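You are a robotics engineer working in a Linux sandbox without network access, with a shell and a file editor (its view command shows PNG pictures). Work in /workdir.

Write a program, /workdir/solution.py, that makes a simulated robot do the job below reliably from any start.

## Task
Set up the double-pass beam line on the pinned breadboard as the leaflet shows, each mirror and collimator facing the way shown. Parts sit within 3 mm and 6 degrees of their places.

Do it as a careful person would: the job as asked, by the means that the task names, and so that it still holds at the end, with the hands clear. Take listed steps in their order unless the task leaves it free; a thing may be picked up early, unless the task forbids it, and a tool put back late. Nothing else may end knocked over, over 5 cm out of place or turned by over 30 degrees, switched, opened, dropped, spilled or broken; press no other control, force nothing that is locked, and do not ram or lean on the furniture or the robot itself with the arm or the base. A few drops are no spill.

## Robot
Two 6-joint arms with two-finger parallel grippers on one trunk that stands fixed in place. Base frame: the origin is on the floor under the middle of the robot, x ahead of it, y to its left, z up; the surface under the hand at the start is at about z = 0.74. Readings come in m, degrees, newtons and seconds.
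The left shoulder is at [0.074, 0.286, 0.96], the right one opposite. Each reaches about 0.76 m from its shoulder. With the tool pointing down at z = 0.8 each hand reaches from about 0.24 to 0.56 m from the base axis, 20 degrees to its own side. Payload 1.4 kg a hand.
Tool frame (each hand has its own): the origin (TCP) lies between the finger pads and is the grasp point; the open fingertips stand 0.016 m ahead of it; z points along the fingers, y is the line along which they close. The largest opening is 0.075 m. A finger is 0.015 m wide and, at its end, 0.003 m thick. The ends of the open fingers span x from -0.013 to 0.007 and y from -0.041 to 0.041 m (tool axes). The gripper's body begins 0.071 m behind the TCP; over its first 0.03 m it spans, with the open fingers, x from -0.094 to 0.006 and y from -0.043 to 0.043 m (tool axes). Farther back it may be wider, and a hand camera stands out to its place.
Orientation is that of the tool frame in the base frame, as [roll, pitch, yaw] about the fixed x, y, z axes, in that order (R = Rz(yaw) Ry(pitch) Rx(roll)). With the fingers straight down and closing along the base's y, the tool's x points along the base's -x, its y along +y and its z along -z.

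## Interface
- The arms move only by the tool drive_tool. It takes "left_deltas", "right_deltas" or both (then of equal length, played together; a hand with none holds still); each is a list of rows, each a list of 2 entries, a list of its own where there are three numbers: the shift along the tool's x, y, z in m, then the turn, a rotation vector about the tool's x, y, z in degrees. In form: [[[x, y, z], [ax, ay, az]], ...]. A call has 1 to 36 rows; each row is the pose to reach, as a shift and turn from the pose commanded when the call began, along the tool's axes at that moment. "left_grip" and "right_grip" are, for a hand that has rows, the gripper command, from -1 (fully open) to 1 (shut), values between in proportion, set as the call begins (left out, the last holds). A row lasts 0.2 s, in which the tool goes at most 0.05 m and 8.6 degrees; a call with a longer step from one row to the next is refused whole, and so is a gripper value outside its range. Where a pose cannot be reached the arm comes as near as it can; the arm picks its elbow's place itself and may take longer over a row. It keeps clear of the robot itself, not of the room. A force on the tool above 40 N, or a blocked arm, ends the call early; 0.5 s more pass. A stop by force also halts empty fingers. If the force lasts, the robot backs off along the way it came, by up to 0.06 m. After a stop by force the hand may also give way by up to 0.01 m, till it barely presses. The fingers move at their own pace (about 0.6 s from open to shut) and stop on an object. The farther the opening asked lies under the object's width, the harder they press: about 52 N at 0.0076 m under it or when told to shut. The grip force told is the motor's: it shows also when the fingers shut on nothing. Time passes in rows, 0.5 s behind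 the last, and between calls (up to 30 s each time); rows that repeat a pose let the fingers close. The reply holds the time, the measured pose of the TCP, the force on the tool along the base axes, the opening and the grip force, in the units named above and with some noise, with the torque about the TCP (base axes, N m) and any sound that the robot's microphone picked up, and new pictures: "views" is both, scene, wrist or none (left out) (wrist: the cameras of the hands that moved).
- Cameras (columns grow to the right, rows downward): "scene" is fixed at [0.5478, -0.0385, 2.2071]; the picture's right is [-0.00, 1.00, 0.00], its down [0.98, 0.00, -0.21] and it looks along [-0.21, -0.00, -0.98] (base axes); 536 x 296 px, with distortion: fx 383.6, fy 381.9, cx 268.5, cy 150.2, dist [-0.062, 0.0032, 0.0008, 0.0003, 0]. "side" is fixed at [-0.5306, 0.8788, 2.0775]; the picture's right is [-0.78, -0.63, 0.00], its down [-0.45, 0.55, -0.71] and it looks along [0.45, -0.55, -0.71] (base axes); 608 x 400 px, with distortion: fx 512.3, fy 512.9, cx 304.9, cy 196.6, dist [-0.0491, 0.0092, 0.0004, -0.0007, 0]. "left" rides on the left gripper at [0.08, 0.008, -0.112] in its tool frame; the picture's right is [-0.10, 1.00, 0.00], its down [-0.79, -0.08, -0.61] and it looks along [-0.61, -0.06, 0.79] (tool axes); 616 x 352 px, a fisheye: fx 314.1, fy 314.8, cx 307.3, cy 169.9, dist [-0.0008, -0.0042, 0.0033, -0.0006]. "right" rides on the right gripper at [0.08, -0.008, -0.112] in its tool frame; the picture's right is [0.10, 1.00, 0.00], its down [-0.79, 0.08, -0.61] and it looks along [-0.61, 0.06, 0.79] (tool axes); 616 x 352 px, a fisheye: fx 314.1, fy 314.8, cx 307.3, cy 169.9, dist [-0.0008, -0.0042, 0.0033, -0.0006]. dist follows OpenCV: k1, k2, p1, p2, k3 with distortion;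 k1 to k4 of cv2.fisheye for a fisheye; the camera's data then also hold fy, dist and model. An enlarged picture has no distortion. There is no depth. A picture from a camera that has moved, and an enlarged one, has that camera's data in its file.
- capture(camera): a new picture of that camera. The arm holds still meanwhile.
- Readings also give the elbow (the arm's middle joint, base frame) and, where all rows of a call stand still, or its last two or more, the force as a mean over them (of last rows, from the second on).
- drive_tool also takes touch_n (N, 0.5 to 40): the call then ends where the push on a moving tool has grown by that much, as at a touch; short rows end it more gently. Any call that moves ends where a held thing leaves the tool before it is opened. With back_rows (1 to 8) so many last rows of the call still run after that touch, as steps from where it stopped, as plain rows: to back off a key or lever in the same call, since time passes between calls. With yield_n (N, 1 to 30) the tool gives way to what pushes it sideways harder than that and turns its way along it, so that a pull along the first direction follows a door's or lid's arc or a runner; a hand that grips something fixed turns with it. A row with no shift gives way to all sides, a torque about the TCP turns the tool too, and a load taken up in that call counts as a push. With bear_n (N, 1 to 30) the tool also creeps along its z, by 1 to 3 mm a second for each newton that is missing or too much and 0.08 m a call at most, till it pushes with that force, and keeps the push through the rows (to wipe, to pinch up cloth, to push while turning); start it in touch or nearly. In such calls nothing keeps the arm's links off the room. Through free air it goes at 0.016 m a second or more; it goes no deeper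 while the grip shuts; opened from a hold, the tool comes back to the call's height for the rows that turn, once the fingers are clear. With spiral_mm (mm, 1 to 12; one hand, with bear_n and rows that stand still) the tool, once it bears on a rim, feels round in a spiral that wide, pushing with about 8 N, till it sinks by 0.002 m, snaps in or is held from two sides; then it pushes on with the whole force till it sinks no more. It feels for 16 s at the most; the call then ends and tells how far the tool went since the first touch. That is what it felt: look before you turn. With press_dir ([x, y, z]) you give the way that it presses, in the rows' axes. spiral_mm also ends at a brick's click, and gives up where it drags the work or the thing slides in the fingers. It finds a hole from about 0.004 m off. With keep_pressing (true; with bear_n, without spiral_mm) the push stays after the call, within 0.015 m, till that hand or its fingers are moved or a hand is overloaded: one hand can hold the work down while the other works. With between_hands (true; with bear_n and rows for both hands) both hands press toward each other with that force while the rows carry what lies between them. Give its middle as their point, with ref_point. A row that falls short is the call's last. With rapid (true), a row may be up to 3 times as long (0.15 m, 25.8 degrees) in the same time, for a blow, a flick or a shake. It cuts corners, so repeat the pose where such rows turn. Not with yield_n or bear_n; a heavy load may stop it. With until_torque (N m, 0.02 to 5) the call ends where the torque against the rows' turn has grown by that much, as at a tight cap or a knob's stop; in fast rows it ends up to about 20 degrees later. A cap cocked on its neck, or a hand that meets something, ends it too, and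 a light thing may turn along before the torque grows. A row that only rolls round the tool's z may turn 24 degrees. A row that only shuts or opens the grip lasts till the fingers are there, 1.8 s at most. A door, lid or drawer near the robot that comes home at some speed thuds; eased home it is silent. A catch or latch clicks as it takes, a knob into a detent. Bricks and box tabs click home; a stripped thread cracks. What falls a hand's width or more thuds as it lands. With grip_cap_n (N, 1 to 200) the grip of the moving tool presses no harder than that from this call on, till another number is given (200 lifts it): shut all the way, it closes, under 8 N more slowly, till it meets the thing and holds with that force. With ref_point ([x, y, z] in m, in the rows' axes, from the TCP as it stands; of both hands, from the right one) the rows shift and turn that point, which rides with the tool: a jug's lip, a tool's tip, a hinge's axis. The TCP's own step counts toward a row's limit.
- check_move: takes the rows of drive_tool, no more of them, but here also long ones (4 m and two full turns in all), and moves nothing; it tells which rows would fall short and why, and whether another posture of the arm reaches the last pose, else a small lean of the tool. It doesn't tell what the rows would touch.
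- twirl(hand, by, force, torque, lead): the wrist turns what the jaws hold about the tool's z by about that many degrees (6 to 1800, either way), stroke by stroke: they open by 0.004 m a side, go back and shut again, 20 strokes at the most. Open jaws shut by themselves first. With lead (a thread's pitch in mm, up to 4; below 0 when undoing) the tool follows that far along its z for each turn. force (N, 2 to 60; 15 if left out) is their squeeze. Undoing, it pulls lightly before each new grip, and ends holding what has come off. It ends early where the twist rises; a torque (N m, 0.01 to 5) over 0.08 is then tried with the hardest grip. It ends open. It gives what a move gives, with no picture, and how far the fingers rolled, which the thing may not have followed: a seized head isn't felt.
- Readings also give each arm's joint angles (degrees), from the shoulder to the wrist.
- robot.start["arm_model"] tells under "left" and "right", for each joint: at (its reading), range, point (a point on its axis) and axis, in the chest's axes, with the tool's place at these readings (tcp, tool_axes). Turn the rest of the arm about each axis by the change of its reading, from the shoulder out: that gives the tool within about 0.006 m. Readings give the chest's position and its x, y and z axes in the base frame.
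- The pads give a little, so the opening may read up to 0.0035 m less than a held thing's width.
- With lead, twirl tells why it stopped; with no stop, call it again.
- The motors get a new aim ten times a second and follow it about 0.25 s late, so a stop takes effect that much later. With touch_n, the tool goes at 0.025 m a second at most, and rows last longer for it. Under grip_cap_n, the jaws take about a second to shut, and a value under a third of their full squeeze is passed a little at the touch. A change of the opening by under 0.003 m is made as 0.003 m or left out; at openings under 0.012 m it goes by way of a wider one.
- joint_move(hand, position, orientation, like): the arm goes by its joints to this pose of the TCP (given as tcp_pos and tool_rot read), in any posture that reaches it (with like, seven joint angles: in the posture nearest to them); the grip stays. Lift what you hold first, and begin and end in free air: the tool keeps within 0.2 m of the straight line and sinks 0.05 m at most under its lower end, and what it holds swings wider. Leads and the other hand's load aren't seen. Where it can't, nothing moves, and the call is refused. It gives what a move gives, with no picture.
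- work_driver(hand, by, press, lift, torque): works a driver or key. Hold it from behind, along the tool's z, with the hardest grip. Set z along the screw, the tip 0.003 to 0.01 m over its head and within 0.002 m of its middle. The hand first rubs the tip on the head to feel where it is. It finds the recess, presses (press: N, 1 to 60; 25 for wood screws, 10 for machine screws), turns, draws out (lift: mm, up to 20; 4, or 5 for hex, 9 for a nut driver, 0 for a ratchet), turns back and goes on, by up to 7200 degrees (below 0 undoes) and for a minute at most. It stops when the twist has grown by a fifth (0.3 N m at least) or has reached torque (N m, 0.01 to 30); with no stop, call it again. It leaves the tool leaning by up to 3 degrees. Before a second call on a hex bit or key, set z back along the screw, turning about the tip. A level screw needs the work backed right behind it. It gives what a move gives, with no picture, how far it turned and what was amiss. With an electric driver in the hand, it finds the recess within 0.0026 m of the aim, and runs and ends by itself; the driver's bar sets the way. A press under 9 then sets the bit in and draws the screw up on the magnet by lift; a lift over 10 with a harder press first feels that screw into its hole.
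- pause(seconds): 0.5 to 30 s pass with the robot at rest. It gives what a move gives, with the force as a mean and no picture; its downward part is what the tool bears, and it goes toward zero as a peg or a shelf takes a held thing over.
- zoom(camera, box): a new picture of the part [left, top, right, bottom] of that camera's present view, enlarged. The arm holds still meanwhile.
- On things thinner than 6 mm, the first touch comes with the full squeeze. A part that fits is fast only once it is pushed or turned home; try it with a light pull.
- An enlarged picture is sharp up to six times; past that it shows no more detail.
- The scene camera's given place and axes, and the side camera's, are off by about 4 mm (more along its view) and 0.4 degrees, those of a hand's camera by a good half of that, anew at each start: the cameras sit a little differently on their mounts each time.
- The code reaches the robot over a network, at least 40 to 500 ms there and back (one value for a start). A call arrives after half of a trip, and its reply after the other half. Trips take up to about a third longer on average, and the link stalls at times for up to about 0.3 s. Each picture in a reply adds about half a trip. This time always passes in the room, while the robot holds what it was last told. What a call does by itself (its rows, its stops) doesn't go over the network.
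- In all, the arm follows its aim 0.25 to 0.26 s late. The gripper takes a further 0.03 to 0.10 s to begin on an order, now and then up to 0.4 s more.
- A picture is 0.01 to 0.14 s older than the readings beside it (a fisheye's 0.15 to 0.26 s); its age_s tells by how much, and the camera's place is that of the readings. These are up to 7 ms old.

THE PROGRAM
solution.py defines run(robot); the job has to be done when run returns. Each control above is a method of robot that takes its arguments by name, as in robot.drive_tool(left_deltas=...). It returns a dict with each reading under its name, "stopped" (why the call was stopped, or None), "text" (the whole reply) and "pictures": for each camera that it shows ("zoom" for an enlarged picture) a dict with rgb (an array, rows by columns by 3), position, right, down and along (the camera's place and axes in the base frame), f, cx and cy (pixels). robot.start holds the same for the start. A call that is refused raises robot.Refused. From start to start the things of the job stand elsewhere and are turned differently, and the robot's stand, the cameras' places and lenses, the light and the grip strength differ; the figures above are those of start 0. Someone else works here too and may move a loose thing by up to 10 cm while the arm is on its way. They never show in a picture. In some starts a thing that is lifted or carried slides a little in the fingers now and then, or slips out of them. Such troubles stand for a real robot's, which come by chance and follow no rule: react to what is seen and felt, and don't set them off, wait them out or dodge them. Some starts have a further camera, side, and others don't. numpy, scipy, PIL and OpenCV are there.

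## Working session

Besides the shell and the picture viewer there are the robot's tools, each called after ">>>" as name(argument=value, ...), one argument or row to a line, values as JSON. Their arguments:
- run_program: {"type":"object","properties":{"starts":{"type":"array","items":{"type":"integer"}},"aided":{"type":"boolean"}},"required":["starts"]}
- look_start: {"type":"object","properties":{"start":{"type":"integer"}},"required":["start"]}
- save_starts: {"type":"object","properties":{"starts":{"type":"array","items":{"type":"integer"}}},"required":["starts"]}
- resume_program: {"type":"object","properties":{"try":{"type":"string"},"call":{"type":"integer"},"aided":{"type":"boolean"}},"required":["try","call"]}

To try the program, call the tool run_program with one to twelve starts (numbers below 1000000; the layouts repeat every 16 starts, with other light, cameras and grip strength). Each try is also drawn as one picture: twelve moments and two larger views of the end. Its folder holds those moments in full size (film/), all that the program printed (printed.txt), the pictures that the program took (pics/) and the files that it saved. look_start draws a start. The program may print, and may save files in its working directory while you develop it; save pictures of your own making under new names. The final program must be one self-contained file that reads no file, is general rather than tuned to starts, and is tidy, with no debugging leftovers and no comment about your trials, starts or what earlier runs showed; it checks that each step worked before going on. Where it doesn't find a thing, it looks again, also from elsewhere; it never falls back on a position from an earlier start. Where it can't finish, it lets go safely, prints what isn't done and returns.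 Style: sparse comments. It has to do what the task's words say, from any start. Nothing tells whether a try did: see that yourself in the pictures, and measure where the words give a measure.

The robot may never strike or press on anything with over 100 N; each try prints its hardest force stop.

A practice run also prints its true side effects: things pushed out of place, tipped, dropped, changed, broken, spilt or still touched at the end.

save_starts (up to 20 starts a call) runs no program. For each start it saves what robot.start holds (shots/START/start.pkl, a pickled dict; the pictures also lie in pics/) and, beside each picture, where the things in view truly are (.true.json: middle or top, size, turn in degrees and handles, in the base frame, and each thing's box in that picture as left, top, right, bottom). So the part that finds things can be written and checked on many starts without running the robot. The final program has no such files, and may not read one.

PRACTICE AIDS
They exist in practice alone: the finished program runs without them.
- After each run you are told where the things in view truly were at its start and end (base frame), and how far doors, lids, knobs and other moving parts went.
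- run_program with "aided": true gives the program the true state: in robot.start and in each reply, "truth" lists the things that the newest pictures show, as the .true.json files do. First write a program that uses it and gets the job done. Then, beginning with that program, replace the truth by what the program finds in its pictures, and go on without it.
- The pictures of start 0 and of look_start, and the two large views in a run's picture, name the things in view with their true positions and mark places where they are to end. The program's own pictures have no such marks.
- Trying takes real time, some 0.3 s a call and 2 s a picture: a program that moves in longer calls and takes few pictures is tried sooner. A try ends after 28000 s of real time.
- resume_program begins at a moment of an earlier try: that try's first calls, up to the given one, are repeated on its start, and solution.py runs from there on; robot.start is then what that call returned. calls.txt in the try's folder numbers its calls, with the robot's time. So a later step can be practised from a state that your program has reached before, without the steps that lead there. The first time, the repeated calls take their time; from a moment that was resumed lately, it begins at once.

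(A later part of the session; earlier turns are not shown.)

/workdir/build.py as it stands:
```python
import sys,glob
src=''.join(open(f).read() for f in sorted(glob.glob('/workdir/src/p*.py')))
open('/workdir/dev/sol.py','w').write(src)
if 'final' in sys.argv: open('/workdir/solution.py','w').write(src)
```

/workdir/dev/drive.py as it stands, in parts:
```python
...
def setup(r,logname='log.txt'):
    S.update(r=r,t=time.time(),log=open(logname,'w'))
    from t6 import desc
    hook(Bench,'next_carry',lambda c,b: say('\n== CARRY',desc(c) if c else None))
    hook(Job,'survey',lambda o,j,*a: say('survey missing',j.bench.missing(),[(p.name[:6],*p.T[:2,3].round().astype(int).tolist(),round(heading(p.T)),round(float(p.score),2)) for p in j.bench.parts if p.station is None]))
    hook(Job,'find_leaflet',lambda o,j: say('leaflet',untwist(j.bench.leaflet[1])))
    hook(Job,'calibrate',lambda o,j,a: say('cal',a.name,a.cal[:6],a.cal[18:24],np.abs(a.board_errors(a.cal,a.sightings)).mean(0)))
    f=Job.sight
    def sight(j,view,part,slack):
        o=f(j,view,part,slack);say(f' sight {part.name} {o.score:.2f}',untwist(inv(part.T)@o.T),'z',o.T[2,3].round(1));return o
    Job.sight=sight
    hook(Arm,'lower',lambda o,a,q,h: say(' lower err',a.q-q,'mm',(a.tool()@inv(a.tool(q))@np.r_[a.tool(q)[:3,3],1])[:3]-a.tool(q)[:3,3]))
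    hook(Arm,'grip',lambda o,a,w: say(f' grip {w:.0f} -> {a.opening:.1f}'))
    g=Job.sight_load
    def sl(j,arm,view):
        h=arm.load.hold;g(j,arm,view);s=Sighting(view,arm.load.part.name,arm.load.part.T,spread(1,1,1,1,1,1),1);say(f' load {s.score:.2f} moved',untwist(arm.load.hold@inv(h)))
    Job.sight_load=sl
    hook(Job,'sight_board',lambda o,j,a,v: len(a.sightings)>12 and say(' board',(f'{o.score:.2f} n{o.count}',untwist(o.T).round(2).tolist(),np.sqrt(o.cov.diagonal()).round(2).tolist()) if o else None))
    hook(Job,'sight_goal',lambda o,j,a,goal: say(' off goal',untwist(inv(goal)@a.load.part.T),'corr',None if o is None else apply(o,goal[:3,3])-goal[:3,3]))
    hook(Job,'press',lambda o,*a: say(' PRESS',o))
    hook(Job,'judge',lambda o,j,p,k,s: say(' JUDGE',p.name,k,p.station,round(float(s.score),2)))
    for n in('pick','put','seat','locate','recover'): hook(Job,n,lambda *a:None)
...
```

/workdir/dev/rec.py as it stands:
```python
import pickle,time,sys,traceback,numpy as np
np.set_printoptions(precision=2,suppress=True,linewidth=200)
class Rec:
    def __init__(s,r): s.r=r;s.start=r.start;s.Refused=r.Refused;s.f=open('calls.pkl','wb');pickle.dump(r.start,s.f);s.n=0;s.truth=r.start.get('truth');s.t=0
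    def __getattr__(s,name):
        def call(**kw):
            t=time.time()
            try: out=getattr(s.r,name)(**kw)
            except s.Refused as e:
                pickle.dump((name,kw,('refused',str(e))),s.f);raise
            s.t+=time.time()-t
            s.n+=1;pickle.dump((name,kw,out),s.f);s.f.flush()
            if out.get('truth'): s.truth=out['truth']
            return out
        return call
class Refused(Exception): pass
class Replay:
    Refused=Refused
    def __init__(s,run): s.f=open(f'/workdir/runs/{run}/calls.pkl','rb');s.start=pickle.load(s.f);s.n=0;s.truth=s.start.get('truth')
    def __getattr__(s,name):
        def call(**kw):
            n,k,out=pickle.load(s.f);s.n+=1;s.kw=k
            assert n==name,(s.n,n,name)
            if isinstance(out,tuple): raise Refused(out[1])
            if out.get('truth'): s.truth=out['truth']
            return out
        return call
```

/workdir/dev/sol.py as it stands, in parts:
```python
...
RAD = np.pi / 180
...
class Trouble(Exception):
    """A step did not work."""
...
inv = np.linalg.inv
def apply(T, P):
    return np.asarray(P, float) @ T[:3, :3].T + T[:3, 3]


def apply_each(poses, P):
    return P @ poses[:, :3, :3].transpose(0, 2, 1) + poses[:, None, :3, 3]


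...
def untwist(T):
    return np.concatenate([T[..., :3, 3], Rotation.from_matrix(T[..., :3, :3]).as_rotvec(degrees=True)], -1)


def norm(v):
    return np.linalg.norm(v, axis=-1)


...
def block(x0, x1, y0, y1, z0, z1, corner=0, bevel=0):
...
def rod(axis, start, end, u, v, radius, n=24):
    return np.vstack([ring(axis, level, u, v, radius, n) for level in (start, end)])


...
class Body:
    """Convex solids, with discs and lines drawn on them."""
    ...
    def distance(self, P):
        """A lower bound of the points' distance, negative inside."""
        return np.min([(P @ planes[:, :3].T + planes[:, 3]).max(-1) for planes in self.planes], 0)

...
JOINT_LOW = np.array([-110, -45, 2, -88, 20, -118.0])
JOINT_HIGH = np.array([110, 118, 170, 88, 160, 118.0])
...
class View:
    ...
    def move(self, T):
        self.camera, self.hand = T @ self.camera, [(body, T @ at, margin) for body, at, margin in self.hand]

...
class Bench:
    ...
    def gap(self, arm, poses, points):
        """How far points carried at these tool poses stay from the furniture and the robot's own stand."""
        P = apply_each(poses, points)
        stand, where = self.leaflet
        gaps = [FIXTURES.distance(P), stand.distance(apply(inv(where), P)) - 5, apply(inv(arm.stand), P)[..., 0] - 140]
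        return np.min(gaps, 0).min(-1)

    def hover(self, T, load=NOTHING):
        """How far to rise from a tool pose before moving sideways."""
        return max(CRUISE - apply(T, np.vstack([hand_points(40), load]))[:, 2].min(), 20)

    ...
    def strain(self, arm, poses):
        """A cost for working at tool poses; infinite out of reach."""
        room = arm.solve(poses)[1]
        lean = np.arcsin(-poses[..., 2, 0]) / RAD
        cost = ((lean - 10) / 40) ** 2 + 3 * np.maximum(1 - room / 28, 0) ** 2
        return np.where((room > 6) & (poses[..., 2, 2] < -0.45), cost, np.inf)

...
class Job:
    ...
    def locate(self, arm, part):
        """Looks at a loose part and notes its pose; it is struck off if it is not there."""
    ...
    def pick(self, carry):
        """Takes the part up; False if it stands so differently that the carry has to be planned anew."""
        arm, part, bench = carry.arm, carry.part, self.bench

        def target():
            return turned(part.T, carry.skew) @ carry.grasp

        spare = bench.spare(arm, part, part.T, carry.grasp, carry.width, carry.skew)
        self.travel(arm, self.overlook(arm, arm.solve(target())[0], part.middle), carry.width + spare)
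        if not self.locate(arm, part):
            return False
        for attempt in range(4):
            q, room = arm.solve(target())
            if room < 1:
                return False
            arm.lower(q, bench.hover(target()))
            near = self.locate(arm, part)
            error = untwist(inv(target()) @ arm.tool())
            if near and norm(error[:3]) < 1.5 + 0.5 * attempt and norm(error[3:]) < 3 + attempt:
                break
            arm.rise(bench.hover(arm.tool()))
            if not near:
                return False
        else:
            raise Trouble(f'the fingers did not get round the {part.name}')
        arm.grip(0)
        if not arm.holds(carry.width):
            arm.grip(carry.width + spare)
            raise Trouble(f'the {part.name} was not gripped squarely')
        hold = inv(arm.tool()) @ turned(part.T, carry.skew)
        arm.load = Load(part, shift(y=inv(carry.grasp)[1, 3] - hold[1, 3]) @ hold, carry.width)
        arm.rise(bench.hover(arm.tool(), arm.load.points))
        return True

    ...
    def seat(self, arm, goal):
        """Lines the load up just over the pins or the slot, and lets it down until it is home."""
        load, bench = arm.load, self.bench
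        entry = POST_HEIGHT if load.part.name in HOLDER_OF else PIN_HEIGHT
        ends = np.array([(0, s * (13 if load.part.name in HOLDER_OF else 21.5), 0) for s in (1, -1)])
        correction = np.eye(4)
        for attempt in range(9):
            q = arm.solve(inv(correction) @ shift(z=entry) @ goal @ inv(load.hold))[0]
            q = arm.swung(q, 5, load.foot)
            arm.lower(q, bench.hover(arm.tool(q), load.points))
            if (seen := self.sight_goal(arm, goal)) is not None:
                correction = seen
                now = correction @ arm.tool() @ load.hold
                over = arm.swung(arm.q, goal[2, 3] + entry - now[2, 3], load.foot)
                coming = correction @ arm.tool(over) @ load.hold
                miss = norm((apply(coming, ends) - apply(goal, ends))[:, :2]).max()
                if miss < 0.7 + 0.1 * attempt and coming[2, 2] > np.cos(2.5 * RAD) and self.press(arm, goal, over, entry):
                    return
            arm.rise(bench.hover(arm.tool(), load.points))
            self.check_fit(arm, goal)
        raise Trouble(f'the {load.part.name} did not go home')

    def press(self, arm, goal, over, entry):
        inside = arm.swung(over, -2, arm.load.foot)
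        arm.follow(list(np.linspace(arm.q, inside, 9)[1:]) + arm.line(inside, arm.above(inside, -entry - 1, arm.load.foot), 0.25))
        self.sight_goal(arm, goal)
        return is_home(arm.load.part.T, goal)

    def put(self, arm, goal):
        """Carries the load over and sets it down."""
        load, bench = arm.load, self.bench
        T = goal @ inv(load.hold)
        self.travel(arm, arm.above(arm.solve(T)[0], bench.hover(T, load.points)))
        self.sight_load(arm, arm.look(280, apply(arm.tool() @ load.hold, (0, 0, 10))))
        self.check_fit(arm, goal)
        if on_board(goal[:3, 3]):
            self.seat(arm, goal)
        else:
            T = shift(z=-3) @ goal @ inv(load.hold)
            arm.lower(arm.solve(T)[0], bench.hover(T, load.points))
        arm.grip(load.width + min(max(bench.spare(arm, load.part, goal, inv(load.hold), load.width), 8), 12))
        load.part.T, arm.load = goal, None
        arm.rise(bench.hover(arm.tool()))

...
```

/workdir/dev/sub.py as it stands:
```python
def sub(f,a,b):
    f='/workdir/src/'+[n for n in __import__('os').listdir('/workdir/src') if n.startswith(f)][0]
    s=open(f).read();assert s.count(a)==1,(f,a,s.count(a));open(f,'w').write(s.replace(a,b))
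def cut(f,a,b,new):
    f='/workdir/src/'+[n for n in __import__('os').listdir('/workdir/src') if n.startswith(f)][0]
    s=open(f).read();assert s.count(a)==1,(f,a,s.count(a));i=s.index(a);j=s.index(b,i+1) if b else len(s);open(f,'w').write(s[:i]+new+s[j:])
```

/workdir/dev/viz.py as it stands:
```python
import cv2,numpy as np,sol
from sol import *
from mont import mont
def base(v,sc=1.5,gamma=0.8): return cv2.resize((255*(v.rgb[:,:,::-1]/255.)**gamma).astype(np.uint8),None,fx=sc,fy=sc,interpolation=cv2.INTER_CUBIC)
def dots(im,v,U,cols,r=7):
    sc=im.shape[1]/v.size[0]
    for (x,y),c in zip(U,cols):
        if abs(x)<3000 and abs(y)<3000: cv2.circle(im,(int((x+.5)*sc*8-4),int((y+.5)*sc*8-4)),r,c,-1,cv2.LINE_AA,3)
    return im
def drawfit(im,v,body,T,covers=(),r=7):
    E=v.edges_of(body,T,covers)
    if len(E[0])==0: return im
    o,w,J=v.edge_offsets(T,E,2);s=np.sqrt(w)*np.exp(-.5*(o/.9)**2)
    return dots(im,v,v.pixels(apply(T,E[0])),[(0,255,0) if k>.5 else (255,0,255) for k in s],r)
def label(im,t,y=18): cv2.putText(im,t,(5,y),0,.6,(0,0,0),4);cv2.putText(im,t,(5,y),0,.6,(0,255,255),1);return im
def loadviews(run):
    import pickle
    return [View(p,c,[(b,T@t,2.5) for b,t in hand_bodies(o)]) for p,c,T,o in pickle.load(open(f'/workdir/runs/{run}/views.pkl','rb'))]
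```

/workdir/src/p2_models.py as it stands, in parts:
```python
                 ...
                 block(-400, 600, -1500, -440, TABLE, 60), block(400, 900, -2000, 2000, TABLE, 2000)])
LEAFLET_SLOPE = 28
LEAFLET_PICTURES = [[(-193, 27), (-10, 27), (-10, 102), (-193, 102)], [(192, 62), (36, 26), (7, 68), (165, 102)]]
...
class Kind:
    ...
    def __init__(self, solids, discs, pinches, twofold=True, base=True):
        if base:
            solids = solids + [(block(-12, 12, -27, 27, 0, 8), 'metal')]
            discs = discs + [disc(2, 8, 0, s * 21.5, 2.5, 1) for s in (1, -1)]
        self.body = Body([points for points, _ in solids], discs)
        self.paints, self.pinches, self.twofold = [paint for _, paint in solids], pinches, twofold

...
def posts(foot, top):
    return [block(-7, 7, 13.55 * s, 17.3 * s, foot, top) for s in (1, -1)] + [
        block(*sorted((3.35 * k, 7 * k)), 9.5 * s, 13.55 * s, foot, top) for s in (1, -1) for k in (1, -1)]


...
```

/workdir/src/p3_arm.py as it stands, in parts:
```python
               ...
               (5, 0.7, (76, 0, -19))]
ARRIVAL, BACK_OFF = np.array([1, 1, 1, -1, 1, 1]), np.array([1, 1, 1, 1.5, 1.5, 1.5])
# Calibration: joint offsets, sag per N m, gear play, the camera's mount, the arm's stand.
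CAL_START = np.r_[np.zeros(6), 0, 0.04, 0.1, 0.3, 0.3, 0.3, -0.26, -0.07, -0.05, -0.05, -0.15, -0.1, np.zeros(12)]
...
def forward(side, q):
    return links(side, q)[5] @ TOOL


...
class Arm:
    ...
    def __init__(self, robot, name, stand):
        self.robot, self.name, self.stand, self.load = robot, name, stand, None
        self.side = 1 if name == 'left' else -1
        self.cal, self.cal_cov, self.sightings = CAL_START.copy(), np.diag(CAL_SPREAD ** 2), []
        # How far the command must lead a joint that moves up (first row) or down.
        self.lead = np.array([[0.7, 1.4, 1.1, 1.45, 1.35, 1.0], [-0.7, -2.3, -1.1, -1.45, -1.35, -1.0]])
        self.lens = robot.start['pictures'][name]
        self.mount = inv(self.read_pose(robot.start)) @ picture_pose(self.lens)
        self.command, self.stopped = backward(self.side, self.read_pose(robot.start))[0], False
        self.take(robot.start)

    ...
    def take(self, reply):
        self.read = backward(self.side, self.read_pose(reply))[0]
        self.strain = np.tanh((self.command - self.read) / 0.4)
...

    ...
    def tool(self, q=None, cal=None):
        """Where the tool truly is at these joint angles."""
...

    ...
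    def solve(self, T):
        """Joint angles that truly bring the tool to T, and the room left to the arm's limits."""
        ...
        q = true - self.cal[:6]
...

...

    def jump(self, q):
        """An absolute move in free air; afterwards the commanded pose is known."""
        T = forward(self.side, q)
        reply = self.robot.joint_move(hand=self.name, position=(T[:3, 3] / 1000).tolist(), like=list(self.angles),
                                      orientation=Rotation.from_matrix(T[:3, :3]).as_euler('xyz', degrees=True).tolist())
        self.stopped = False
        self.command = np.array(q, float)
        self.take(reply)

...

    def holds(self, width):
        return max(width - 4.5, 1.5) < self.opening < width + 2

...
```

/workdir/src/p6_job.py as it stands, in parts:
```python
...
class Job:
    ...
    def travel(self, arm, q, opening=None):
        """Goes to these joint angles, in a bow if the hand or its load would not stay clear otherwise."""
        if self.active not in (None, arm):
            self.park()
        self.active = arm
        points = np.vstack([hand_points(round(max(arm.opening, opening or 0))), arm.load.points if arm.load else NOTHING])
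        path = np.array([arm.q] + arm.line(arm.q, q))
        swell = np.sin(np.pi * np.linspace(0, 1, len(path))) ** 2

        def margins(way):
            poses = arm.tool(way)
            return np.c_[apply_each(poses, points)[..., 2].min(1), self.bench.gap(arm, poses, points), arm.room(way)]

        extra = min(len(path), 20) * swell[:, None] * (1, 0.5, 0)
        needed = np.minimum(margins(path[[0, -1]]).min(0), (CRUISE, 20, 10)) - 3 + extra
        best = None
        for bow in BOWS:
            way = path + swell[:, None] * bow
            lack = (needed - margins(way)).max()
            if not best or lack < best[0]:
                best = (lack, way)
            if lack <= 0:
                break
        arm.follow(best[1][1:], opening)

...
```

```bash
cd /workdir/dev; export OMP_NUM_THREADS=1 OPENBLAS_NUM_THREADS=1; cp -r ../src ../src_v1; cat > ed.py <<'E'
from sub import *
sub('p3','''ARRIVAL, BACK_OFF = np.array([1, 1, 1, -1, 1, 1]), np.array([1, 1, 1, 1.5, 1.5, 1.5])
''','''FINGERTIP = (0, 0, 16.0)
# Fine moves use the shoulder and two wrist joints alone; the parked elbow gives a little meanwhile.
WAYS = np.array([[0, 1, 0.055, 0, 0, 0], [0, 0, 0, 1, 0, 0], [0, 0, 0, 0, 1, 0]])
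STEERED, LOADED = np.array([[0, 1, 0, 1, 1, 0], [0, 1, 1, 1, 0, 0]], bool)
ARRIVAL, BACK_OFF = np.array([0, 0, 0, 1, 0, 0]), np.array([1, 0, 1, 0, 1.2, 1.5])
''')
sub('p3','''[[0.7, 1.4, 1.1, 1.45, 1.35, 1.0], [-0.7, -2.3, -1.1, -1.45, -1.35, -1.0]]''','''[[0.65, 1.4, 0.8, 1.2, 1.15, 0.9], [-0.65, -2.3, -1.0, -1.1, -1.15, -0.9]]''')
cut('p3','    def jump(self, q):','    def holds(','''    def call(self, control, **arguments):
        try:
            reply = getattr(self.robot, control)(**arguments)
        except self.robot.Refused as refusal:
            raise Trouble(f'a move of the {self.name} arm was refused: {refusal}')
        return reply

    def jump(self, q):
        """An absolute move in free air; afterwards the commanded pose is known."""
        T = forward(self.side, q)
        reply = self.call('joint_move', hand=self.name, position=(T[:3, 3] / 1000).tolist(), like=list(self.angles),
                          orientation=Rotation.from_matrix(T[:3, :3]).as_euler('xyz', degrees=True).tolist())
        self.command, self.stopped = np.array(q, float), False
        self.take(reply)

    def rows_needed(self, start, end, length, angle):
        poses = forward(self.side, np.linspace(start, end, 9))
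        steps = 8 * untwist(inv(poses[:-1]) @ poses[1:])
        return int(max(norm(steps[:, :3]).max() / length, norm(steps[:, 3:]).max() / angle)) + 1

    def send(self, commands, opening=None):
        rows = [self.command]
        for q in np.clip(commands, JOINT_LOW + 0.3, JOINT_HIGH - 0.3):
            rows += list(np.linspace(rows[-1], q, self.rows_needed(rows[-1], q, 48, 8.2) + 1)[1:])
        grip = {} if opening is None else {self.name + '_grip': float(np.clip(1 - opening / 37.5, -1, 1))}
        for first in range(1, len(rows), 36):
            batch = np.array(rows[first:first + 36])
            deltas = untwist(inv(forward(self.side, self.command)) @ forward(self.side, batch))
            deltas = [[(d[:3] / 1000).tolist(), d[3:].tolist()] for d in deltas]
            reply = self.call('drive_tool', **{self.name + '_deltas': deltas}, **grip)
            self.command = batch[-1]
            self.take(reply)
            if reply['stopped'] or 'out of reach' in reply['text']:
                self.command, self.stopped = self.read, True
                raise Trouble(f'the {self.name} arm was stopped: {reply["stopped"] or "out of reach"}')

    def follow(self, *legs, opening=None):
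        """Moves through joint angles, a row each. A joint's command leads it, and slackens after each leg."""
        commands, last, lead = [], self.q, self.command - self.q
        for leg in legs:
            moved = np.zeros(6, bool)
            for q in leg:
                moving = abs(q - last) > 0.004
                new = np.where(moving, np.where(q > last, *self.lead), lead)
                if np.any(new != lead):
                    commands.append(last + new)
                commands.append(q + new)
                last, lead, moved = q, new, moved | moving
            lead = np.where(moved, np.where(LOADED, self.lead.mean(0), 0.85 * lead), lead)
            commands += [commands[-1]] * 3 + [last + lead]
        self.send(commands, opening)

    def glide(self, *legs):
        self.follow(*[np.where(STEERED, leg, self.q) for leg in legs])

    def line(self, start, end, pace=1.0):
        """A smooth joint-space path."""
        n = self.rows_needed(start, end, 28 * pace, 5 * pace) + 1
        return list(start + (end - start) * (0.5 - 0.5 * np.cos(np.pi * np.arange(1, n + 1) / n))[:, None])

    def steer(self, q, point, goal, ways=WAYS):
        """Joint angles near these that bring a point of the tool to the goal by a fine move."""
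        for _ in range(4):
            here, *moved = apply_each(self.tool(np.vstack([q, q + 0.1 * ways])), np.array([point]))[:, 0]
            q = q + np.linalg.lstsq((moved - here).T / 0.1, goal - here, rcond=None)[0] @ ways
        return q

    def above(self, q, height, point=FINGERTIP):
        return self.steer(q, point, apply(self.tool(q), point) + (0, 0, height), WAYS[:2])

    def swung(self, q, height, point):
        """Joint angles that hold the point higher by the shoulder alone, on an arc."""
        step = 0.5 * WAYS[0]
        return q + step * height / (apply(self.tool(q + step), point)[2] - apply(self.tool(q), point)[2])

    def adapt(self, q, joints, gain):
        error = self.q - q
        self.lead[ARRIVAL, range(6)] -= gain * np.clip(error, -0.7, 0.7) * (joints & (abs(error) < 1.5))

    def lower(self, q, height, point=FINGERTIP, attempt=0):
        """From above, brings a point of the tool straight down to where it is at these joint angles."""
        goal = apply(self.tool(q), point)
        if norm(untwist(inv(self.tool(q)) @ self.tool(self.steer(self.q, point, goal)))[3:]) > 1:
            top = self.above(q, height, point)
            back = top - BACK_OFF * ~STEERED
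            self.follow(self.line(self.q, back) + list(np.linspace(back, top, 5)[1:]))
            self.adapt(top, ~STEERED, 0.4)
        end = self.steer(self.q, point, goal)
        top = self.above(end, height, point)
        back = top - BACK_OFF * STEERED
        self.glide(self.line(self.q, back) + list(np.linspace(back, top, 4)[1:]), self.line(top, end, 0.35))
        self.adapt(end, STEERED, 1 / (attempt + 1.6))

    def rise(self, height):
        self.glide(self.line(self.q, self.above(self.q, height), 0.4))

''')
sub('p6','arm.follow(best[1][1:], opening)','arm.follow(best[1][1:], opening=opening)')
sub('p2','''LEAFLET_SLOPE = 28''','''# The robot's deck and shoulders in its own frame, with the room that it keeps round them.
TRUNK = Body([block(-300, 163, -520, 520, 0, 870)] + [rod(2, 0, 1100, 60, y, 85, 8) for y in (-300, 0, 300)])
LEAFLET_SLOPE = 28''')
sub('p5','apply(inv(arm.stand), P)[..., 0] - 140]','TRUNK.distance(apply(inv(arm.stand), P))]')
sub('p5','''        room = arm.solve(poses)[1]
        lean = np.arcsin(-poses[..., 2, 0]) / RAD
        cost = ((lean - 10) / 40) ** 2 + 3 * np.maximum(1 - room / 28, 0) ** 2
        return np.where((room > 6) & (poses[..., 2, 2] < -0.45), cost, np.inf)''','''        q, room = arm.solve(poses)
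        lean, outward = np.arcsin(-poses[..., 2, 0]) / RAD, 180 - q[..., 1:4].sum(-1)
        cost = ((lean - 10) / 40) ** 2 + 3 * np.maximum(1 - room / 28, 0) ** 2 + np.maximum(outward - 35, 0) / 5
        return np.where((room > 6) & (poses[..., 2, 2] < -0.45) & (outward < 52), cost, np.inf)''')
sub('p2','''    return [block(-7, 7, 13.55 * s, 17.3 * s, foot, top) for s in (1, -1)] + [
        block(*sorted((3.35 * k, 7 * k)), 9.5 * s, 13.55 * s, foot, top) for s in (1, -1) for k in (1, -1)]''',
'''    back = np.vstack([block(-7, 7, 13.55, 17.3, foot, top - 3), block(-7, 7, 14.95, 17.3, foot, top)])
    jaw = np.vstack([block(3.35, 7, 9.5, 13.55, foot, top - 3), block(4.75, 7, 9.5, 13.55, foot, top)])
    return [back * (1, s, 1) for s in (1, -1)] + [jaw * (k, s, 1) for s in (1, -1) for k in (1, -1)]''')
sub('p2',"block(-12, 12, -27, 27, 0, 8), 'metal'","block(-11.8, 11.8, -26.8, 26.8, 0.1, 7.9), 'metal'")
sub('p7','arm.lower(q, bench.hover(target()))','arm.lower(q, bench.hover(target()), (0, 0, 0), attempt)')
sub('p7','''            arm.rise(bench.hover(arm.tool()))
            if not near:
                return False
''','''            arm.rise(bench.hover(arm.tool()))
            if not near:
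                return False
            if norm(error[:3]) > 9:
                raise Trouble(f'something is in the way to the {part.name}')
''')
sub('p7','''        if not self.locate(arm, part):
            return False
        for''','''        arm.jump(arm.command)
        if not self.locate(arm, part):
            return False
        for''')
sub('p7','arm.lower(q, bench.hover(arm.tool(q), load.points))','arm.lower(q, bench.hover(arm.tool(q), load.points), load.foot, attempt)')
sub('p7','arm.follow(list(np.linspace(arm.q, inside, 9)[1:])','arm.glide(list(np.linspace(arm.q, inside, 9)[1:])')
sub('p7','arm.lower(arm.solve(T)[0], bench.hover(T, load.points))','arm.lower(arm.solve(T)[0], bench.hover(T, load.points), load.foot)')
sub('p7','miss < 0.7 + 0.1 * attempt','miss < 0.8 + 0.07 * attempt')
sub('p7','for attempt in range(9):','for attempt in range(10):')
E
python3 ed.py; python3 ../build.py; cat t6.py; time python3 t6.py 0 8 2>&1 | cut -c1-900
```

```text
from fake import *
import sys
LEAF={**pickle.load(open('/workdir/dev/leaf0.pkl','rb')),**pickle.load(open('/workdir/dev/leaf1.pkl','rb')),0:shift(185,-20,TABLE),10:shift(185,-20,TABLE)}
def world(s):
    class R: start=pickle.load(open(f'../shots/{s}/start.pkl','rb'))
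    b=truth.board(truth.layout(s));arms=[Arm(R,n,shift(*-b)) for n in('right','left')];w=Bench(arms)
    for p in trueparts(s): w.add(p,0)
    w.leaflet=(leaflet_stand(215),LEAF[s]);return w,b
def desc(c):
    T=c.goal@c.grasp;S=turned(c.part.T,c.skew)@c.grasp
    return f"{c.part.name[:8]}>{c.station} {c.arm.name[0]} c{c.cost:.1f} tilt{np.degrees(np.arccos(-S[2,2])):.0f}/{np.degrees(np.arccos(-T[2,2])):.0f} w{c.width:.0f} room{c.arm.solve(S)[1]:.0f}/{c.arm.solve(T)[1]:.0f}"+(f' skew{c.skew}' if c.skew else '')
if __name__=='__main__':
  for s in map(int,sys.argv[1:]):
    w,b=world(s);t=time.time();n=0;out=[]
    while c:=w.next_carry():
        n+=1
        if c.cost>4 or c.station is None: out.append(desc(c))
        c.part.T=c.goal;c.part.station=c.station;c.part.carries+=1
    print(s,b[:2].round(),n,'carries',round(time.time()-t),'s','; '.join(out),'LEFT',[(p.name,(p.T[:2,3]+b[:2]).round().tolist(),round(heading(p.T))) for p in w.parts if p.station is None],flush=True)
0 [458. -60.] 19 carries 31 s iris>None l c2.8 tilt40/40 w7 room9/71; end mirr>None l c2.0 tilt10/10 w28 room78/78 LEFT []
8 [558.  40.] 21 carries 11 s output c>None r c4.0 tilt55/55 w30 room16/31; input co>None l c1.3 tilt10/10 w14 room67/33; end mirr>None l c4.1 tilt10/10 w28 room53/89; red fram>None r c1.7 tilt25/25 w6 room73/32 LEFT []
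real	0m43.254s
user	0m42.668s
sys	0m0.127s
```

```bash
cd /workdir/dev; sed -i "s/hook(Arm,'lower',lambda o,a,q,h: say(' lower err',a.q-q,'mm',(a.tool()@inv(a.tool(q))@np.r_\[a.tool(q)\[:3,3\],1\])\[:3\]-a.tool(q)\[:3,3\]))/hook(Arm,'lower',lambda o,a,q,h,p=FINGERTIP,n=0: say(' lower mm',apply(a.tool(),p)-apply(a.tool(q),p),'deg',untwist(a.tool()@inv(a.tool(q)))[3:]));hook(Arm,'adapt',lambda o,a,q,m,g: say('   adapt',(a.q-q).round(2)[m|LOADED*m[1]].tolist(),'lead',a.lead[ARRIVAL,range(6)].round(2)[m].tolist()))/" drive.py; grep -c "'adapt'" drive.py; printf "import sys; sys.path.insert(0,'/workdir/dev')\nfrom drive import run\n" > ../solution.py
```

```text
1
```

>>> run_program(
  starts=[12,3],
)

```text
start 12: the program ran to its end; ended at 2194 s after 714 calls; force stops 0; side effects: dp holder is still touched; picture: runs/017_start12/film.png
truly, at the start (base frame, m): input collimator middle [0.598, 0.168, 0.763], turned -19.0 degrees; isolator middle [0.295, 0.003, 0.762], turned 146.0 degrees; splitter block middle [0.447, 0.282, 0.762], turned -89.0 degrees; modulator middle [0.289, -0.209, 0.766], turned 11.0 degrees; iris mount middle [0.227, 0.143, 0.767], turned 154.0 degrees; end mirror middle [0.324, 0.104, 0.763], turned -94.0 degrees; folding mirror middle [0.245, -0.282, 0.763], turned 105.0 degrees; shutter block middle [0.353, 0.325, 0.763], turned 78.0 degrees; output collimator middle [0.561, -0.315, 0.763], turned 119.0 degrees; slotted holder middle [0.388, 0.187, 0.757], turned -175.0 degrees; slotted holder middle [0.274, 0.262, 0.757], turned -55.0 degrees; slotted holder middle [0.458, 0.2, 0.757], turned -26.0 degrees; slotted holder middle [0.326, -0.297, 0.757], turned -11.0 degrees; half-wave plate middle [0.489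, -0.374, 0.77], turned -90.0 degrees; framed lens middle [0.489, -0.326, 0.77], turned -90.0 degrees; quarter-wave plate middle [0.417, -0.326, 0.77], turned -90.0 degrees
truly, at the end (base frame, m): input collimator middle [0.598, 0.168, 0.763], turned -19.0 degrees; isolator middle [0.501, 0.066, 0.774], turned -89.0 degrees; splitter block middle [0.501, -0.018, 0.774], turned 90.0 degrees; modulator middle [0.501, -0.06, 0.778], turned 90.0 degrees; iris mount middle [0.271, -0.096, 0.767], turned 45.0 degrees; end mirror middle [0.501, -0.23, 0.775], turned -90.0 degrees; folding mirror middle [0.245, -0.282, 0.763], turned 105.0 degrees; shutter block middle [0.353, 0.325, 0.763], turned 78.0 degrees; output collimator middle [0.561, -0.315, 0.763], turned 119.0 degrees; slotted holder middle [0.501, 0.024, 0.769], turned -90.0 degrees; slotted holder middle [0.274, 0.262, 0.757], turned -55.0 degrees; slotted holder middle [0.304, -0.357, 0.847], turned -23.0 degrees; slotted holder middle [0.501, -0.102, 0.769], turned 90.0 degrees; half-wave plate middle [0.489, -0.374, 0.77], turned -90.0 degrees; framed lens middle [0.489, -0.326, 0.77], turned -90.0 degrees; quarter-wave plate middle [0.417, -0.326, 0.77], turned -90.0 degrees
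the iris did not go home
the fingers did not get round the iris
the fingers did not get round the modulator
the fingers did not get round the modulator
the right arm was stopped: out of reach
the fingers did not get round the end mirror
the right arm was stopped: out of reach
something is in the way to the modulator
the splitter did not go home
the splitter did not go home
the end mirror did not go home
the right arm was stopped: out of reach
the holder did not go home
CRASH  File "/workdir/dev/sol.py", line 1562, in put
    self.check_fit(arm, goal)
    ~~~~~~~~~~~~~~^^^^^^^^^^^
  File "/workdir/dev/sol.py", line 1526, in check_fit
    raise Trouble(f'the {load.part.name} has shifted too much in the fingers')
sol.Trouble: the holder has shifted too much in the fingers

start 3: the program ran to its end; ended at 2848 s after 1037 calls; force stops 0; side effects: dp input is still touched; picture: runs/017_start3/film.png
truly, at the start (base frame, m): input collimator middle [0.578, 0.104, 0.763], turned -88.0 degrees; isolator middle [0.296, -0.358, 0.762], turned 41.0 degrees; splitter block middle [0.236, -0.145, 0.762], turned 149.0 degrees; modulator middle [0.313, -0.178, 0.766], turned 106.0 degrees; iris mount middle [0.254, 0.004, 0.767], turned 126.0 degrees; end mirror middle [0.476, 0.129, 0.763], turned 75.0 degrees; folding mirror middle [0.257, -0.427, 0.763], turned 74.0 degrees; shutter block middle [0.311, 0.173, 0.763], turned 178.0 degrees; output collimator middle [0.291, -0.275, 0.763], turned -143.0 degrees; slotted holder middle [0.559, -0.217, 0.757], turned 175.0 degrees; slotted holder middle [0.478, 0.205, 0.757], turned -112.0 degrees; slotted holder middle [0.331, 0.076, 0.757], turned -101.0 degrees; slotted holder middle [0.371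, 0.168, 0.757], turned -4.0 degrees; half-wave plate middle [0.489, -0.424, 0.77], turned -90.0 degrees; framed lens middle [0.489, -0.376, 0.77], turned -90.0 degrees; quarter-wave plate middle [0.417, -0.376, 0.77], turned -90.0 degrees
truly, at the end (base frame, m): input collimator middle [0.486, 0.179, 0.851], turned 158.0 degrees; isolator middle [0.298, -0.358, 0.762], turned 41.0 degrees; splitter block middle [0.237, -0.143, 0.762], turned 150.0 degrees; modulator middle [0.501, -0.11, 0.778], turned -90.0 degrees; iris mount middle [0.273, -0.027, 0.767], turned 179.0 degrees; end mirror middle [0.501, -0.28, 0.775], turned -90.0 degrees; folding mirror middle [0.257, -0.427, 0.763], turned 74.0 degrees; shutter block middle [0.311, 0.173, 0.763], turned 178.0 degrees; output collimator middle [0.291, -0.275, 0.763], turned -143.0 degrees; slotted holder middle [0.501, -0.194, 0.769], turned -89.0 degrees; slotted holder middle [0.501, -0.026, 0.769], turned -90.0 degrees; slotted holder middle [0.501, -0.152, 0.769], turned -90.0 degrees; slotted holder middle [0.372, 0.168, 0.757], turned -4.0 degrees; half-wave plate middle [0.489, -0.424, 0.77], turned -90.0 degrees; framed lens middle [0.489, -0.376, 0.77], turned -90.0 degrees; quarter-wave plate middle [0.417, -0.376, 0.77], turned -90.0 degrees
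something is in the way to the holder
the fingers did not get round the iris
the fingers did not get round the isolator
the fingers did not get round the modulator
the fingers did not get round the holder
the fingers did not get round the holder
something is in the way to the holder
the iris has shifted too much in the fingers
the fingers did not get round the iris
the fingers did not get round the splitter
the fingers did not get round the modulator
the fingers did not get round the holder
the fingers did not get round the holder
the splitter is not where it was seen
the fingers did not get round the holder
the fingers did not get round the holder
something is in the way to the end mirror
the fingers did not get round the isolator
the fingers did not get round the iris
the fingers did not get round the iris
the fingers did not get round the isolator
something is in the way to the end mirror
the fingers did not get round the isolator
the fingers did not get round the isolator
the fingers did not get round the isolator
the fingers did not get round the isolator
the fingers did not get round the end mirror
the input collimator did not go home
the input collimator did not go home
CRASH rkdir/dev/sol.py", line 1562, in put
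    self.check_fit(arm, goal)
    ~~~~~~~~~~~~~~^^^^^^^^^^^
  File "/workdir/dev/sol.py", line 1526, in check_fit
    raise Trouble(f'the {load.part.name} has shifted too much in the fingers')
sol.Trouble: the input collimator has shifted too much in the fingers
```

```bash
cd /workdir; grep -v "board\|load\|sight" runs/017_start12/log.txt | cut -c1-150 | sed -n 4,110p
```

```text
[107 192s] survey missing [] [('isolat', -161, 64, 146, 0.7), ('yellow', -40, -264, -89, 0.74), ('modula', -168, -147, 10, 0.68), ('iris', -228, 203, 
[107 203s] 
== CARRY isolator>1 l c0.4 tilt10/10 w28 room73/50
[112 218s]    adapt [0.18, 0.11, 0.19] lead [0.58, 0.76, 0.82]
[113 221s]    adapt [-0.38, -0.25, -0.48, 0.11] lead [1.63, -0.8, 1.08]
[113 221s]  lower mm [ 2.25 -4.29  3.25] deg [-0.67 -1.08 -0.01]
[116 228s]    adapt [0.24, -0.27, 0.29, 0.07] lead [1.54, -0.91, 1.06]
[116 228s]  lower mm [ 0.36  0.43 -0.51] deg [-0.11 -0.34  0.43]
[118 230s]  grip 0 -> 27.6
[122 247s]    adapt [0.31, 0.08, -0.25, 0.03] lead [1.35, -0.75, 1.04]
[122 247s]  lower mm [-0.09  0.21 -2.82] deg [ 0.06 -0.17 -0.24]
[123 249s]  off goal [ 1.36  1.77 10.51  0.49 -0.64 -0.62] corr [ 0.06 -0.23  0.5 ]
[125 257s]    adapt [0.23, -0.15, 0.66, -0.01] lead [1.26, -1.01, 1.04]
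[125 257s]  lower mm [-2.9   1.05 -1.29] deg [-0.2   0.79 -0.41]
[126 258s]  off goal [ 0.23 -1.52 10.84 -0.39 -0.72 -0.64] corr [-0.32 -0.28  0.21]
[128 264s]    adapt [-0.07, 0.49, -0.03] lead [0.61, 0.56, 0.84]
[129 268s]    adapt [-0.1, -0.16, 0.09, 0.12] lead [1.29, -1.03, 1.0]
[129 268s]  lower mm [ 0.44 -0.94  1.5 ] deg [-0.2  -0.28 -0.07]
[130 270s]  off goal [ 1.5   2.65 14.22  1.08 -0.64 -0.05] corr [-0.04  0.23  0.42]
[132 275s]  off goal [ 0.69 -1.1  -1.1  -3.71  0.   -0.34] corr [0.4  0.35 0.31]
[132 275s]  PRESS True
[133 276s]  grip 40 -> 39.6
[136 281s]  JUDGE isolator 1 1 0.75
[136 285s] 
== CARRY holder>5 r c0.4 tilt10/10 w14 room29/46
[142 302s]    adapt [0.28, -0.02, 0.33] lead [0.54, 0.81, 0.77]
[143 305s]    adapt [0.58, -0.45, -0.6, -0.11] lead [1.04, -0.72, 1.22]
[143 305s]  lower mm [ 4.23  0.13 -1.04] deg [-0.35 -0.52 -0.03]
[146 310s]    adapt [0.26, -0.13, 0.17] lead [0.43, 0.86, 0.7]
[147 313s]    adapt [-0.14, -0.38, 0.47, -0.04] lead [1.09, -0.9, 1.23]
[147 313s]  lower mm [1.37 0.19 1.65] deg [-0.34  0.08  0.01]
[149 315s]  grip 0 -> 13.1
[153 332s]    adapt [-0.8, -0.19, -0.08, 0.11] lead [1.53, -0.86, 1.16]
[153 332s]  lower mm [3.49 2.08 7.12] deg [ 0.36 -1.24  0.12]
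[154 333s]  off goal [-1.73  4.59 20.77  2.18  0.35 -0.12] corr [-0.46 -0.87 -0.01]
[156 342s]    adapt [-0.29, 0.06, 0.02, 0.07] lead [1.64, -0.87, 1.14]
[156 342s]  lower mm [0.16 0.84 2.02] deg [-0.16 -1.03  0.05]
[157 343s]  off goal [-1.44  2.45 14.84  1.86  0.17 -0.08] corr [-0.04 -0.94  0.08]
[159 348s]  off goal [-0.07 -1.39  1.1  -1.03 -0.11 -0.07] corr [-0.29 -0.76 -0.19]
[159 348s]  PRESS True
[160 350s]  grip 26 -> 26.0
[163 354s]  JUDGE holder 5 5 0.77
[163 357s] 
== CARRY holder>2 l c0.4 tilt15/15 w14 room74/51
[169 374s]    adapt [-0.16, -0.24, 0.22, 0.03] lead [1.39, -1.17, 0.99]
[169 374s]  lower mm [ 1.11 -1.13  1.63] deg [-0.52  0.07 -0.35]
[172 379s]    adapt [-0.17, -0.19, -0.38] lead [0.67, 0.64, 0.99]
[173 382s]    adapt [0.05, -0.34, 0.03, 0.1] lead [1.37, -1.18, 0.95]
[173 382s]  lower mm [ 1.47 -1.5   0.83] deg [-0.27  0.04 -0.01]
[175 385s]  grip 0 -> 13.1
[179 402s]    adapt [0.11, -0.27, 0.14] lead [0.63, 0.74, 0.93]
[180 408s]    adapt [-0.34, -0.11, 0.09, 0.05] lead [1.58, -1.24, 0.91]
[180 408s]  lower mm [ 0.6  -1.68  3.39] deg [ 0.07 -0.36  0.03]
[181 409s]  off goal [-2.58  0.01 14.43  6.83  0.69 -0.32] corr [-0.07  0.49  0.22]
[183 416s]    adapt [-0.12, 0.02, -0.12] lead [0.68, 0.73, 0.98]
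[184 423s]    adapt [-0.15, -0.14, 0.09, -0.21] lead [1.64, -1.27, 1.0]
[184 423s]  lower mm [-0.06 -2.13  1.76] deg [-0.53  0.11 -0.16]
[185 424s]  off goal [-4.33 -1.15 14.12 -0.32  0.82 -0.37] corr [-0.26 -0.3   0.15]
[187 433s]    adapt [-0.32, -0.1, -0.15, -0.12] lead [1.73, -1.23, 1.03]
[187 433s]  lower mm [ 1.02 -2.82  3.37] deg [-0.24 -0.46 -0.23]
[188 434s]  off goal [-4.06 -3.5  15.86 -1.48  0.75 -0.24] corr [ 0.04 -0.08  0.34]
[190 443s]    adapt [0.18, -0.13, 0.11, -0.09] lead [1.69, -1.26, 1.05]
[190 443s]  lower mm [-0.97 -1.16 -1.04] deg [ 0.15 -0.27 -0.22]
[191 444s]  off goal [-2.65 -0.28 11.35 -0.68  0.16 -0.23] corr [-0.25 -0.25  0.22]
[193 453s]    adapt [-0.06, -0.14, -0.08, -0.16] lead [1.7, -1.24, 1.08]
[193 453s]  lower mm [ 0.74 -1.59  1.27] deg [ 0.17 -0.81 -0.12]
[194 454s]  off goal [-2.99 -2.54 13.74 -1.24  0.29 -0.16] corr [ 0.06 -0.21  0.18]
[196 464s]    adapt [-0.23, -0.04, -0.28, 0.12] lead [1.73, -1.2, 1.06]
[196 464s]  lower mm [ 1.23 -2.41  2.66] deg [ 0.28 -1.19 -0.05]
[197 465s]  off goal [-2.72 -3.15 15.26 -1.33  0.03  0.04] corr [0.67 0.75 0.04]
[199 471s]  off goal [-2.04 -3.87  8.26 -1.45 -0.38  0.18] corr [-0.31 -0.21  0.24]
[199 471s]  PRESS False
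[201 480s]    adapt [0.19, -0.04, 0.02, 0.06] lead [1.71, -1.2, 1.05]
[201 480s]  lower mm [-0.01  0.83 -1.42] deg [ 0.83 -0.49  0.18]
[202 482s]  off goal [-1.49 -0.69 11.38 -0.82 -0.49  0.03] corr [-0.16 -0.19  0.33]
[204 488s]  off goal [-0.07  1.62  0.76 -0.42 -1.11  0.28] corr [ 0.41  1.04 -0.17]
[204 488s]  PRESS True
[205 489s]  grip 26 -> 26.0
[208 494s]  JUDGE holder 2 2 0.79
[208 495s] 
== CARRY iris>7 r c0.4 tilt10/10 w7 room59/72
[215 514s]    adapt [-0.02, -0.15, -0.1] lead [0.44, 0.92, 0.74]
[216 517s]    adapt [-0.51, -0.15, -0.45, -0.11] lead [1.96, -0.58, 1.2]
[216 517s]  lower mm [0.68 4.22 4.5 ] deg [ 1.02 -0.17  0.13]
[219 523s]    adapt [0.56, -0.36, 0.38, -0.0] lead [1.75, -0.73, 1.2]
[219 523s]  lower mm [-1.23 -0.79 -2.81] deg [-0.49  0.31  0.37]
[222 529s]    adapt [0.16, -0.11, 0.13, 0.06] lead [1.7, -0.77, 1.19]
[222 529s]  lower mm [-1.33  0.05 -0.77] deg [0.01 0.25 0.71]
[224 531s]  grip 0 -> 6.9
[228 545s]    adapt [-0.11, 0.25, -0.04] lead [0.49, 0.82, 0.76]
[229 551s]    adapt [0.18, 0.0, 0.04, -0.15] lead [1.59, -0.79, 1.28]
[229 551s]  lower mm [-1.05  0.86 -1.36] deg [0.34 0.21 0.06]
[230 552s]  off goal [ 1.74 -0.95 11.35 -0.42 -0.64  0.17] corr [-0.18  0.14  0.07]
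[232 562s]    adapt [-0.2, -0.08, 0.05, -0.05] lead [1.66, -0.81, 1.3]
[232 562s]  lower mm [0.98 0.03 1.84] deg [-0.06 -0.45  0.15]
[233 563s]  off goal [ 0.41 -3.73 13.43 -0.98 -0.14 -0.03] corr [-0.03 -0.16 -0.19]
[235 572s]    adapt [0.02, 0.05, -0.26, 0.16] lead [1.66, -0.74, 1.26]
[235 573s]  lower mm [ 0.88  0.32 -0.34] deg [-0.13 -0.2  -0.01]
[236 574s]  off goal [ 0.46 -3.42 12.37 -0.82 -0.02 -0.01] corr [ 0.15 -0.56  0.13]
[238 583s]    adapt [0.09, -0.23, 0.38, 0.08] lead [1.64, -0.82, 1.24]
[238 583s]  lower mm [-0.67 -0.35  0.25] deg [-0.22  0.26  0.08]
[239 584s]  off goal [ 0.46 -1.43 12.85 -0.42  0.04  0.01] corr [-0.09 -0.33  0.26]
[241 593s]    adapt [-0.12, -0.04, 0.04, 0.07] lead [1.66, -0.83, 1.23]
[241 593s]  lower mm [0.19 0.84 1.03] deg [-0.22 -0.08  0.07]
[242 594s]  off goal [ 0.91 -2.66 13.56 -0.89  0.04  0.09] corr [ 0.22 -0.78 -0.03]
[244 600s]  off goal [ 0.62 -1.6  10.09 -0.38  0.16  0.11] corr [-0.26  0.24  0.19]
[244 600s]  PRESS False
```

```bash
cd /workdir; grep -v "board\|load" runs/017_start3/log.txt | cut -c1-130 | sed -n 1,3p;  grep -v "board\|load" runs/017_start3/log.txt | cut -c1-130 | grep -B17 "did not get round" | sed -n 1,76p
```

```text
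[35 74s] cal right [-0.02  0.06  0.35  1.26 -0.41 -3.31] [ 2.16 -1.   -0.44  0.19  0.06 -0.06] [0.28 0.26 0.21 0.05 0.09 0.04]
[65 134s] cal left [-0.05  0.24 -0.11 -0.38 -0.56 -0.09] [ 0.43 -1.16 -0.55  0.1   0.02  0.  ] [0.39 0.41 0.31 0.05 0.06 0.05]
[69 147s] leaflet [184.  24. -10.   0.   0.   0.]
[200 417s]  lower mm [0.67 4.75 2.53] deg [ 0.61 -0.16  0.16]
[201 418s]  sight iris 0.54 [-0.48 -0.27 -0.82  0.55 -0.15 -0.06] z -11.5
[202 424s] 
== CARRY iris>7 r c0.4 tilt10/10 w7 room77/72
[205 429s]  sight iris 0.65 [ 1.07  0.8  -1.48  0.1  -0.56 -0.58] z -13.1
[206 432s]    adapt [0.08, -0.5, 0.14, -0.02] lead [1.49, -1.43, 0.94]
[206 432s]  lower mm [1.26 2.34 1.24] deg [ 0.83 -0.04  0.81]
[207 433s]  sight iris 0.57 [-0.05 -0.96  1.32  0.25  0.05  0.78] z -11.7
[209 439s]    adapt [-0.03, -0.54, -0.12, -0.05] lead [1.5, -1.38, 0.96]
[209 439s]  lower mm [1.57 4.12 1.98] deg [ 0.99  0.55 -0.  ]
[210 440s]  sight iris 0.58 [-0.08  0.37 -0.16 -0.11 -0.03 -0.15] z -11.9
[212 446s]    adapt [-0.07, -0.3, -0.4, -0.02] lead [1.52, -1.27, 0.97]
[212 446s]  lower mm [1.77 3.6  1.45] deg [1.12 0.45 0.12]
[213 447s]  sight iris 0.55 [-0.1   0.23  0.06  0.36  0.53  0.11] z -11.8
[215 454s]    adapt [0.09, -0.52, -0.22, 0.07] lead [1.5, -1.22, 0.95]
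[215 454s]  lower mm [1.55 4.12 1.28] deg [ 0.48  0.57 -0.1 ]
[216 455s]  sight iris 0.56 [ 0.16 -0.2  -0.21 -0.08 -0.5  -0.21] z -12.0
[217 458s] !! pick: the fingers did not get round the iris
--
== CARRY isolator>1 r c0.4 tilt20/20 w28 room29/38
[221 469s]  sight isolator 0.69 [-0.05  0.21 -2.79 -1.18 -1.    0.9 ] z -13.1
[222 471s]    adapt [-0.07, -0.46, 0.03] lead [0.58, 0.77, 0.74]
[223 474s]    adapt [0.29, -0.72, -0.1, 0.13] lead [1.32, -1.16, 0.87]
[223 474s]  lower mm [5.37 0.32 1.45] deg [ 0.03 -0.09  0.02]
[224 475s]  sight isolator 0.71 [-0.75 -0.8  -0.2  -2.05  1.35 -0.91] z -13.3
[226 479s]    adapt [-0.21, -0.02, -0.18] lead [0.66, 0.78, 0.81]
[227 482s]    adapt [0.34, -0.85, 0.19, 0.01] lead [1.19, -1.23, 0.87]
[227 482s]  lower mm [5.09 1.05 1.51] deg [ 0.22 -0.44  0.33]
[228 483s]  sight isolator 0.72 [ 0.12  0.15 -0.07 -0.89  0.07 -0.04] z -13.4
[230 488s]    adapt [0.28, 0.08, 0.29] lead [0.55, 0.75, 0.7]
[231 491s]    adapt [0.33, -0.89, 0.26, 0.23] lead [1.1, -1.3, 0.81]
[231 491s]  lower mm [ 4.81 -0.48  1.71] deg [-0.58 -0.42 -0.06]
[232 492s]  sight isolator 0.73 [ 0.08  0.15  0.1  -0.35  0.05  0.07] z -13.3
[234 498s]    adapt [0.25, -0.96, 0.12, 0.17] lead [1.05, -1.33, 0.77]
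[234 498s]  lower mm [ 6.18 -0.5   2.31] deg [-0.12 -0.46 -0.11]
[235 499s]  sight isolator 0.73 [-0.28 -0.08  0.08 -0.05  0.09 -0.21] z -13.2
[236 501s] !! pick: the fingers did not get round the isolator
--
[267 587s]  sight holder 0.68 [ 0.57 -0.43 -1.51  0.09  0.57  0.59] z -1.5
[267 587s]  JUDGE holder 6 6 0.68
[267 590s] 
== CARRY modulato>4 r c0.5 tilt10/10 w24 room55/62
[270 596s]  sight modulator 0.74 [-0.43  0.56 -2.61 -0.11 -0.38 -0.  ] z -12.9
[271 600s]    adapt [0.66, -0.58, -0.02, -0.04] lead [1.28, -1.23, 0.92]
[271 600s]  lower mm [ 1.61  2.21 -1.14] deg [-0.68  0.49  0.26]
[272 600s]  sight modulator 0.68 [ 0.51  1.04  0.37  0.49 -0.04  0.34] z -12.5
[274 606s]    adapt [-0.04, -0.43, 0.05, 0.11] lead [1.29, -1.24, 0.88]
[274 606s]  lower mm [2.51 1.99 1.43] deg [-0.81 -0.37 -0.15]
[275 607s]  sight modulator 0.67 [ 0.35  0.3   0.14 -0.27  0.1   0.12] z -12.4
[277 613s]    adapt [0.22, -0.46, -0.28, -0.01] lead [1.23, -1.16, 0.88]
[277 613s]  lower mm [2.97 2.85 0.36] deg [-0.5  -0.03 -0.2 ]
[278 613s]  sight modulator 0.68 [ 0.18  0.   -0.2   0.93 -0.   -0.28] z -12.6
[280 619s]    adapt [-0.16, -0.47, 0.07, -0.02] lead [1.27, -1.18, 0.88]
[280 619s]  lower mm [3.15 1.86 2.07] deg [-0.36 -1.24  0.04]
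[281 620s]  sight modulator 0.68 [-0.31  0.14  0.1  -0.31 -0.02  0.12] z -12.5
[282 622s] !! pick: the fingers did not get round the modulator
[283 625s] 
== CARRY holder>2 l c0.5 tilt20/20 w14 room96/28
[287 634s]  sight holder 0.85 [ 1.52  0.35 -3.01  0.48 -0.48 -0.08] z -13.4
[288 638s]    adapt [-0.2, -0.57, 0.26, 0.13] lead [1.53, -1.26, 1.07]
[288 638s]  lower mm [ 3.3  -1.1   3.53] deg [ 0.03 -0.76 -0.04]
[289 639s]  sight holder 0.84 [-0.09  0.35  0.6   0.1   0.15 -0.24] z -12.8
[291 644s]    adapt [-0.1, -0.59, 0.13, 0.06] lead [1.56, -1.31, 1.05]
[291 644s]  lower mm [ 3.77 -0.64  3.01] deg [ 0.43 -0.94  0.07]
[292 645s]  sight holder 0.86 [ 0.36 -0.22 -0.19  0.01 -0.01  0.02] z -13.0
[294 651s]    adapt [-0.03, -0.59, -0.23, 0.16] lead [1.57, -1.25, 1.01]
[294 651s]  lower mm [ 4.9  -1.39  2.81] deg [ 0.48 -1.33 -0.02]
[295 652s]  sight holder 0.84 [-0.23 -0.1   0.09 -0.02 -0.   -0.03] z -12.9
[297 658s]    adapt [0.06, -0.5, 0.27, 0.09] lead [1.56, -1.31, 0.99]
[297 658s]  lower mm [ 2.01 -0.86  1.48] deg [ 0.63 -0.68 -0.04]
[298 659s]  sight holder 0.85 [-0.16  0.51 -0.02  0.04 -0.02 -0.01] z -12.9
[299 661s] !! pick: the fingers did not get round the holder
[300 664s] 
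== CARRY holder>2 l c0.5 tilt20/20 w14 room65/28
[303 670s]  sight holder 0.44 [-1.28  0.75  2.87 -0.19  0.65 -0.26] z -7.4
[304 673s]    adapt [0.15, -0.0, 0.2] lead [0.59, 0.8, 0.82]
```

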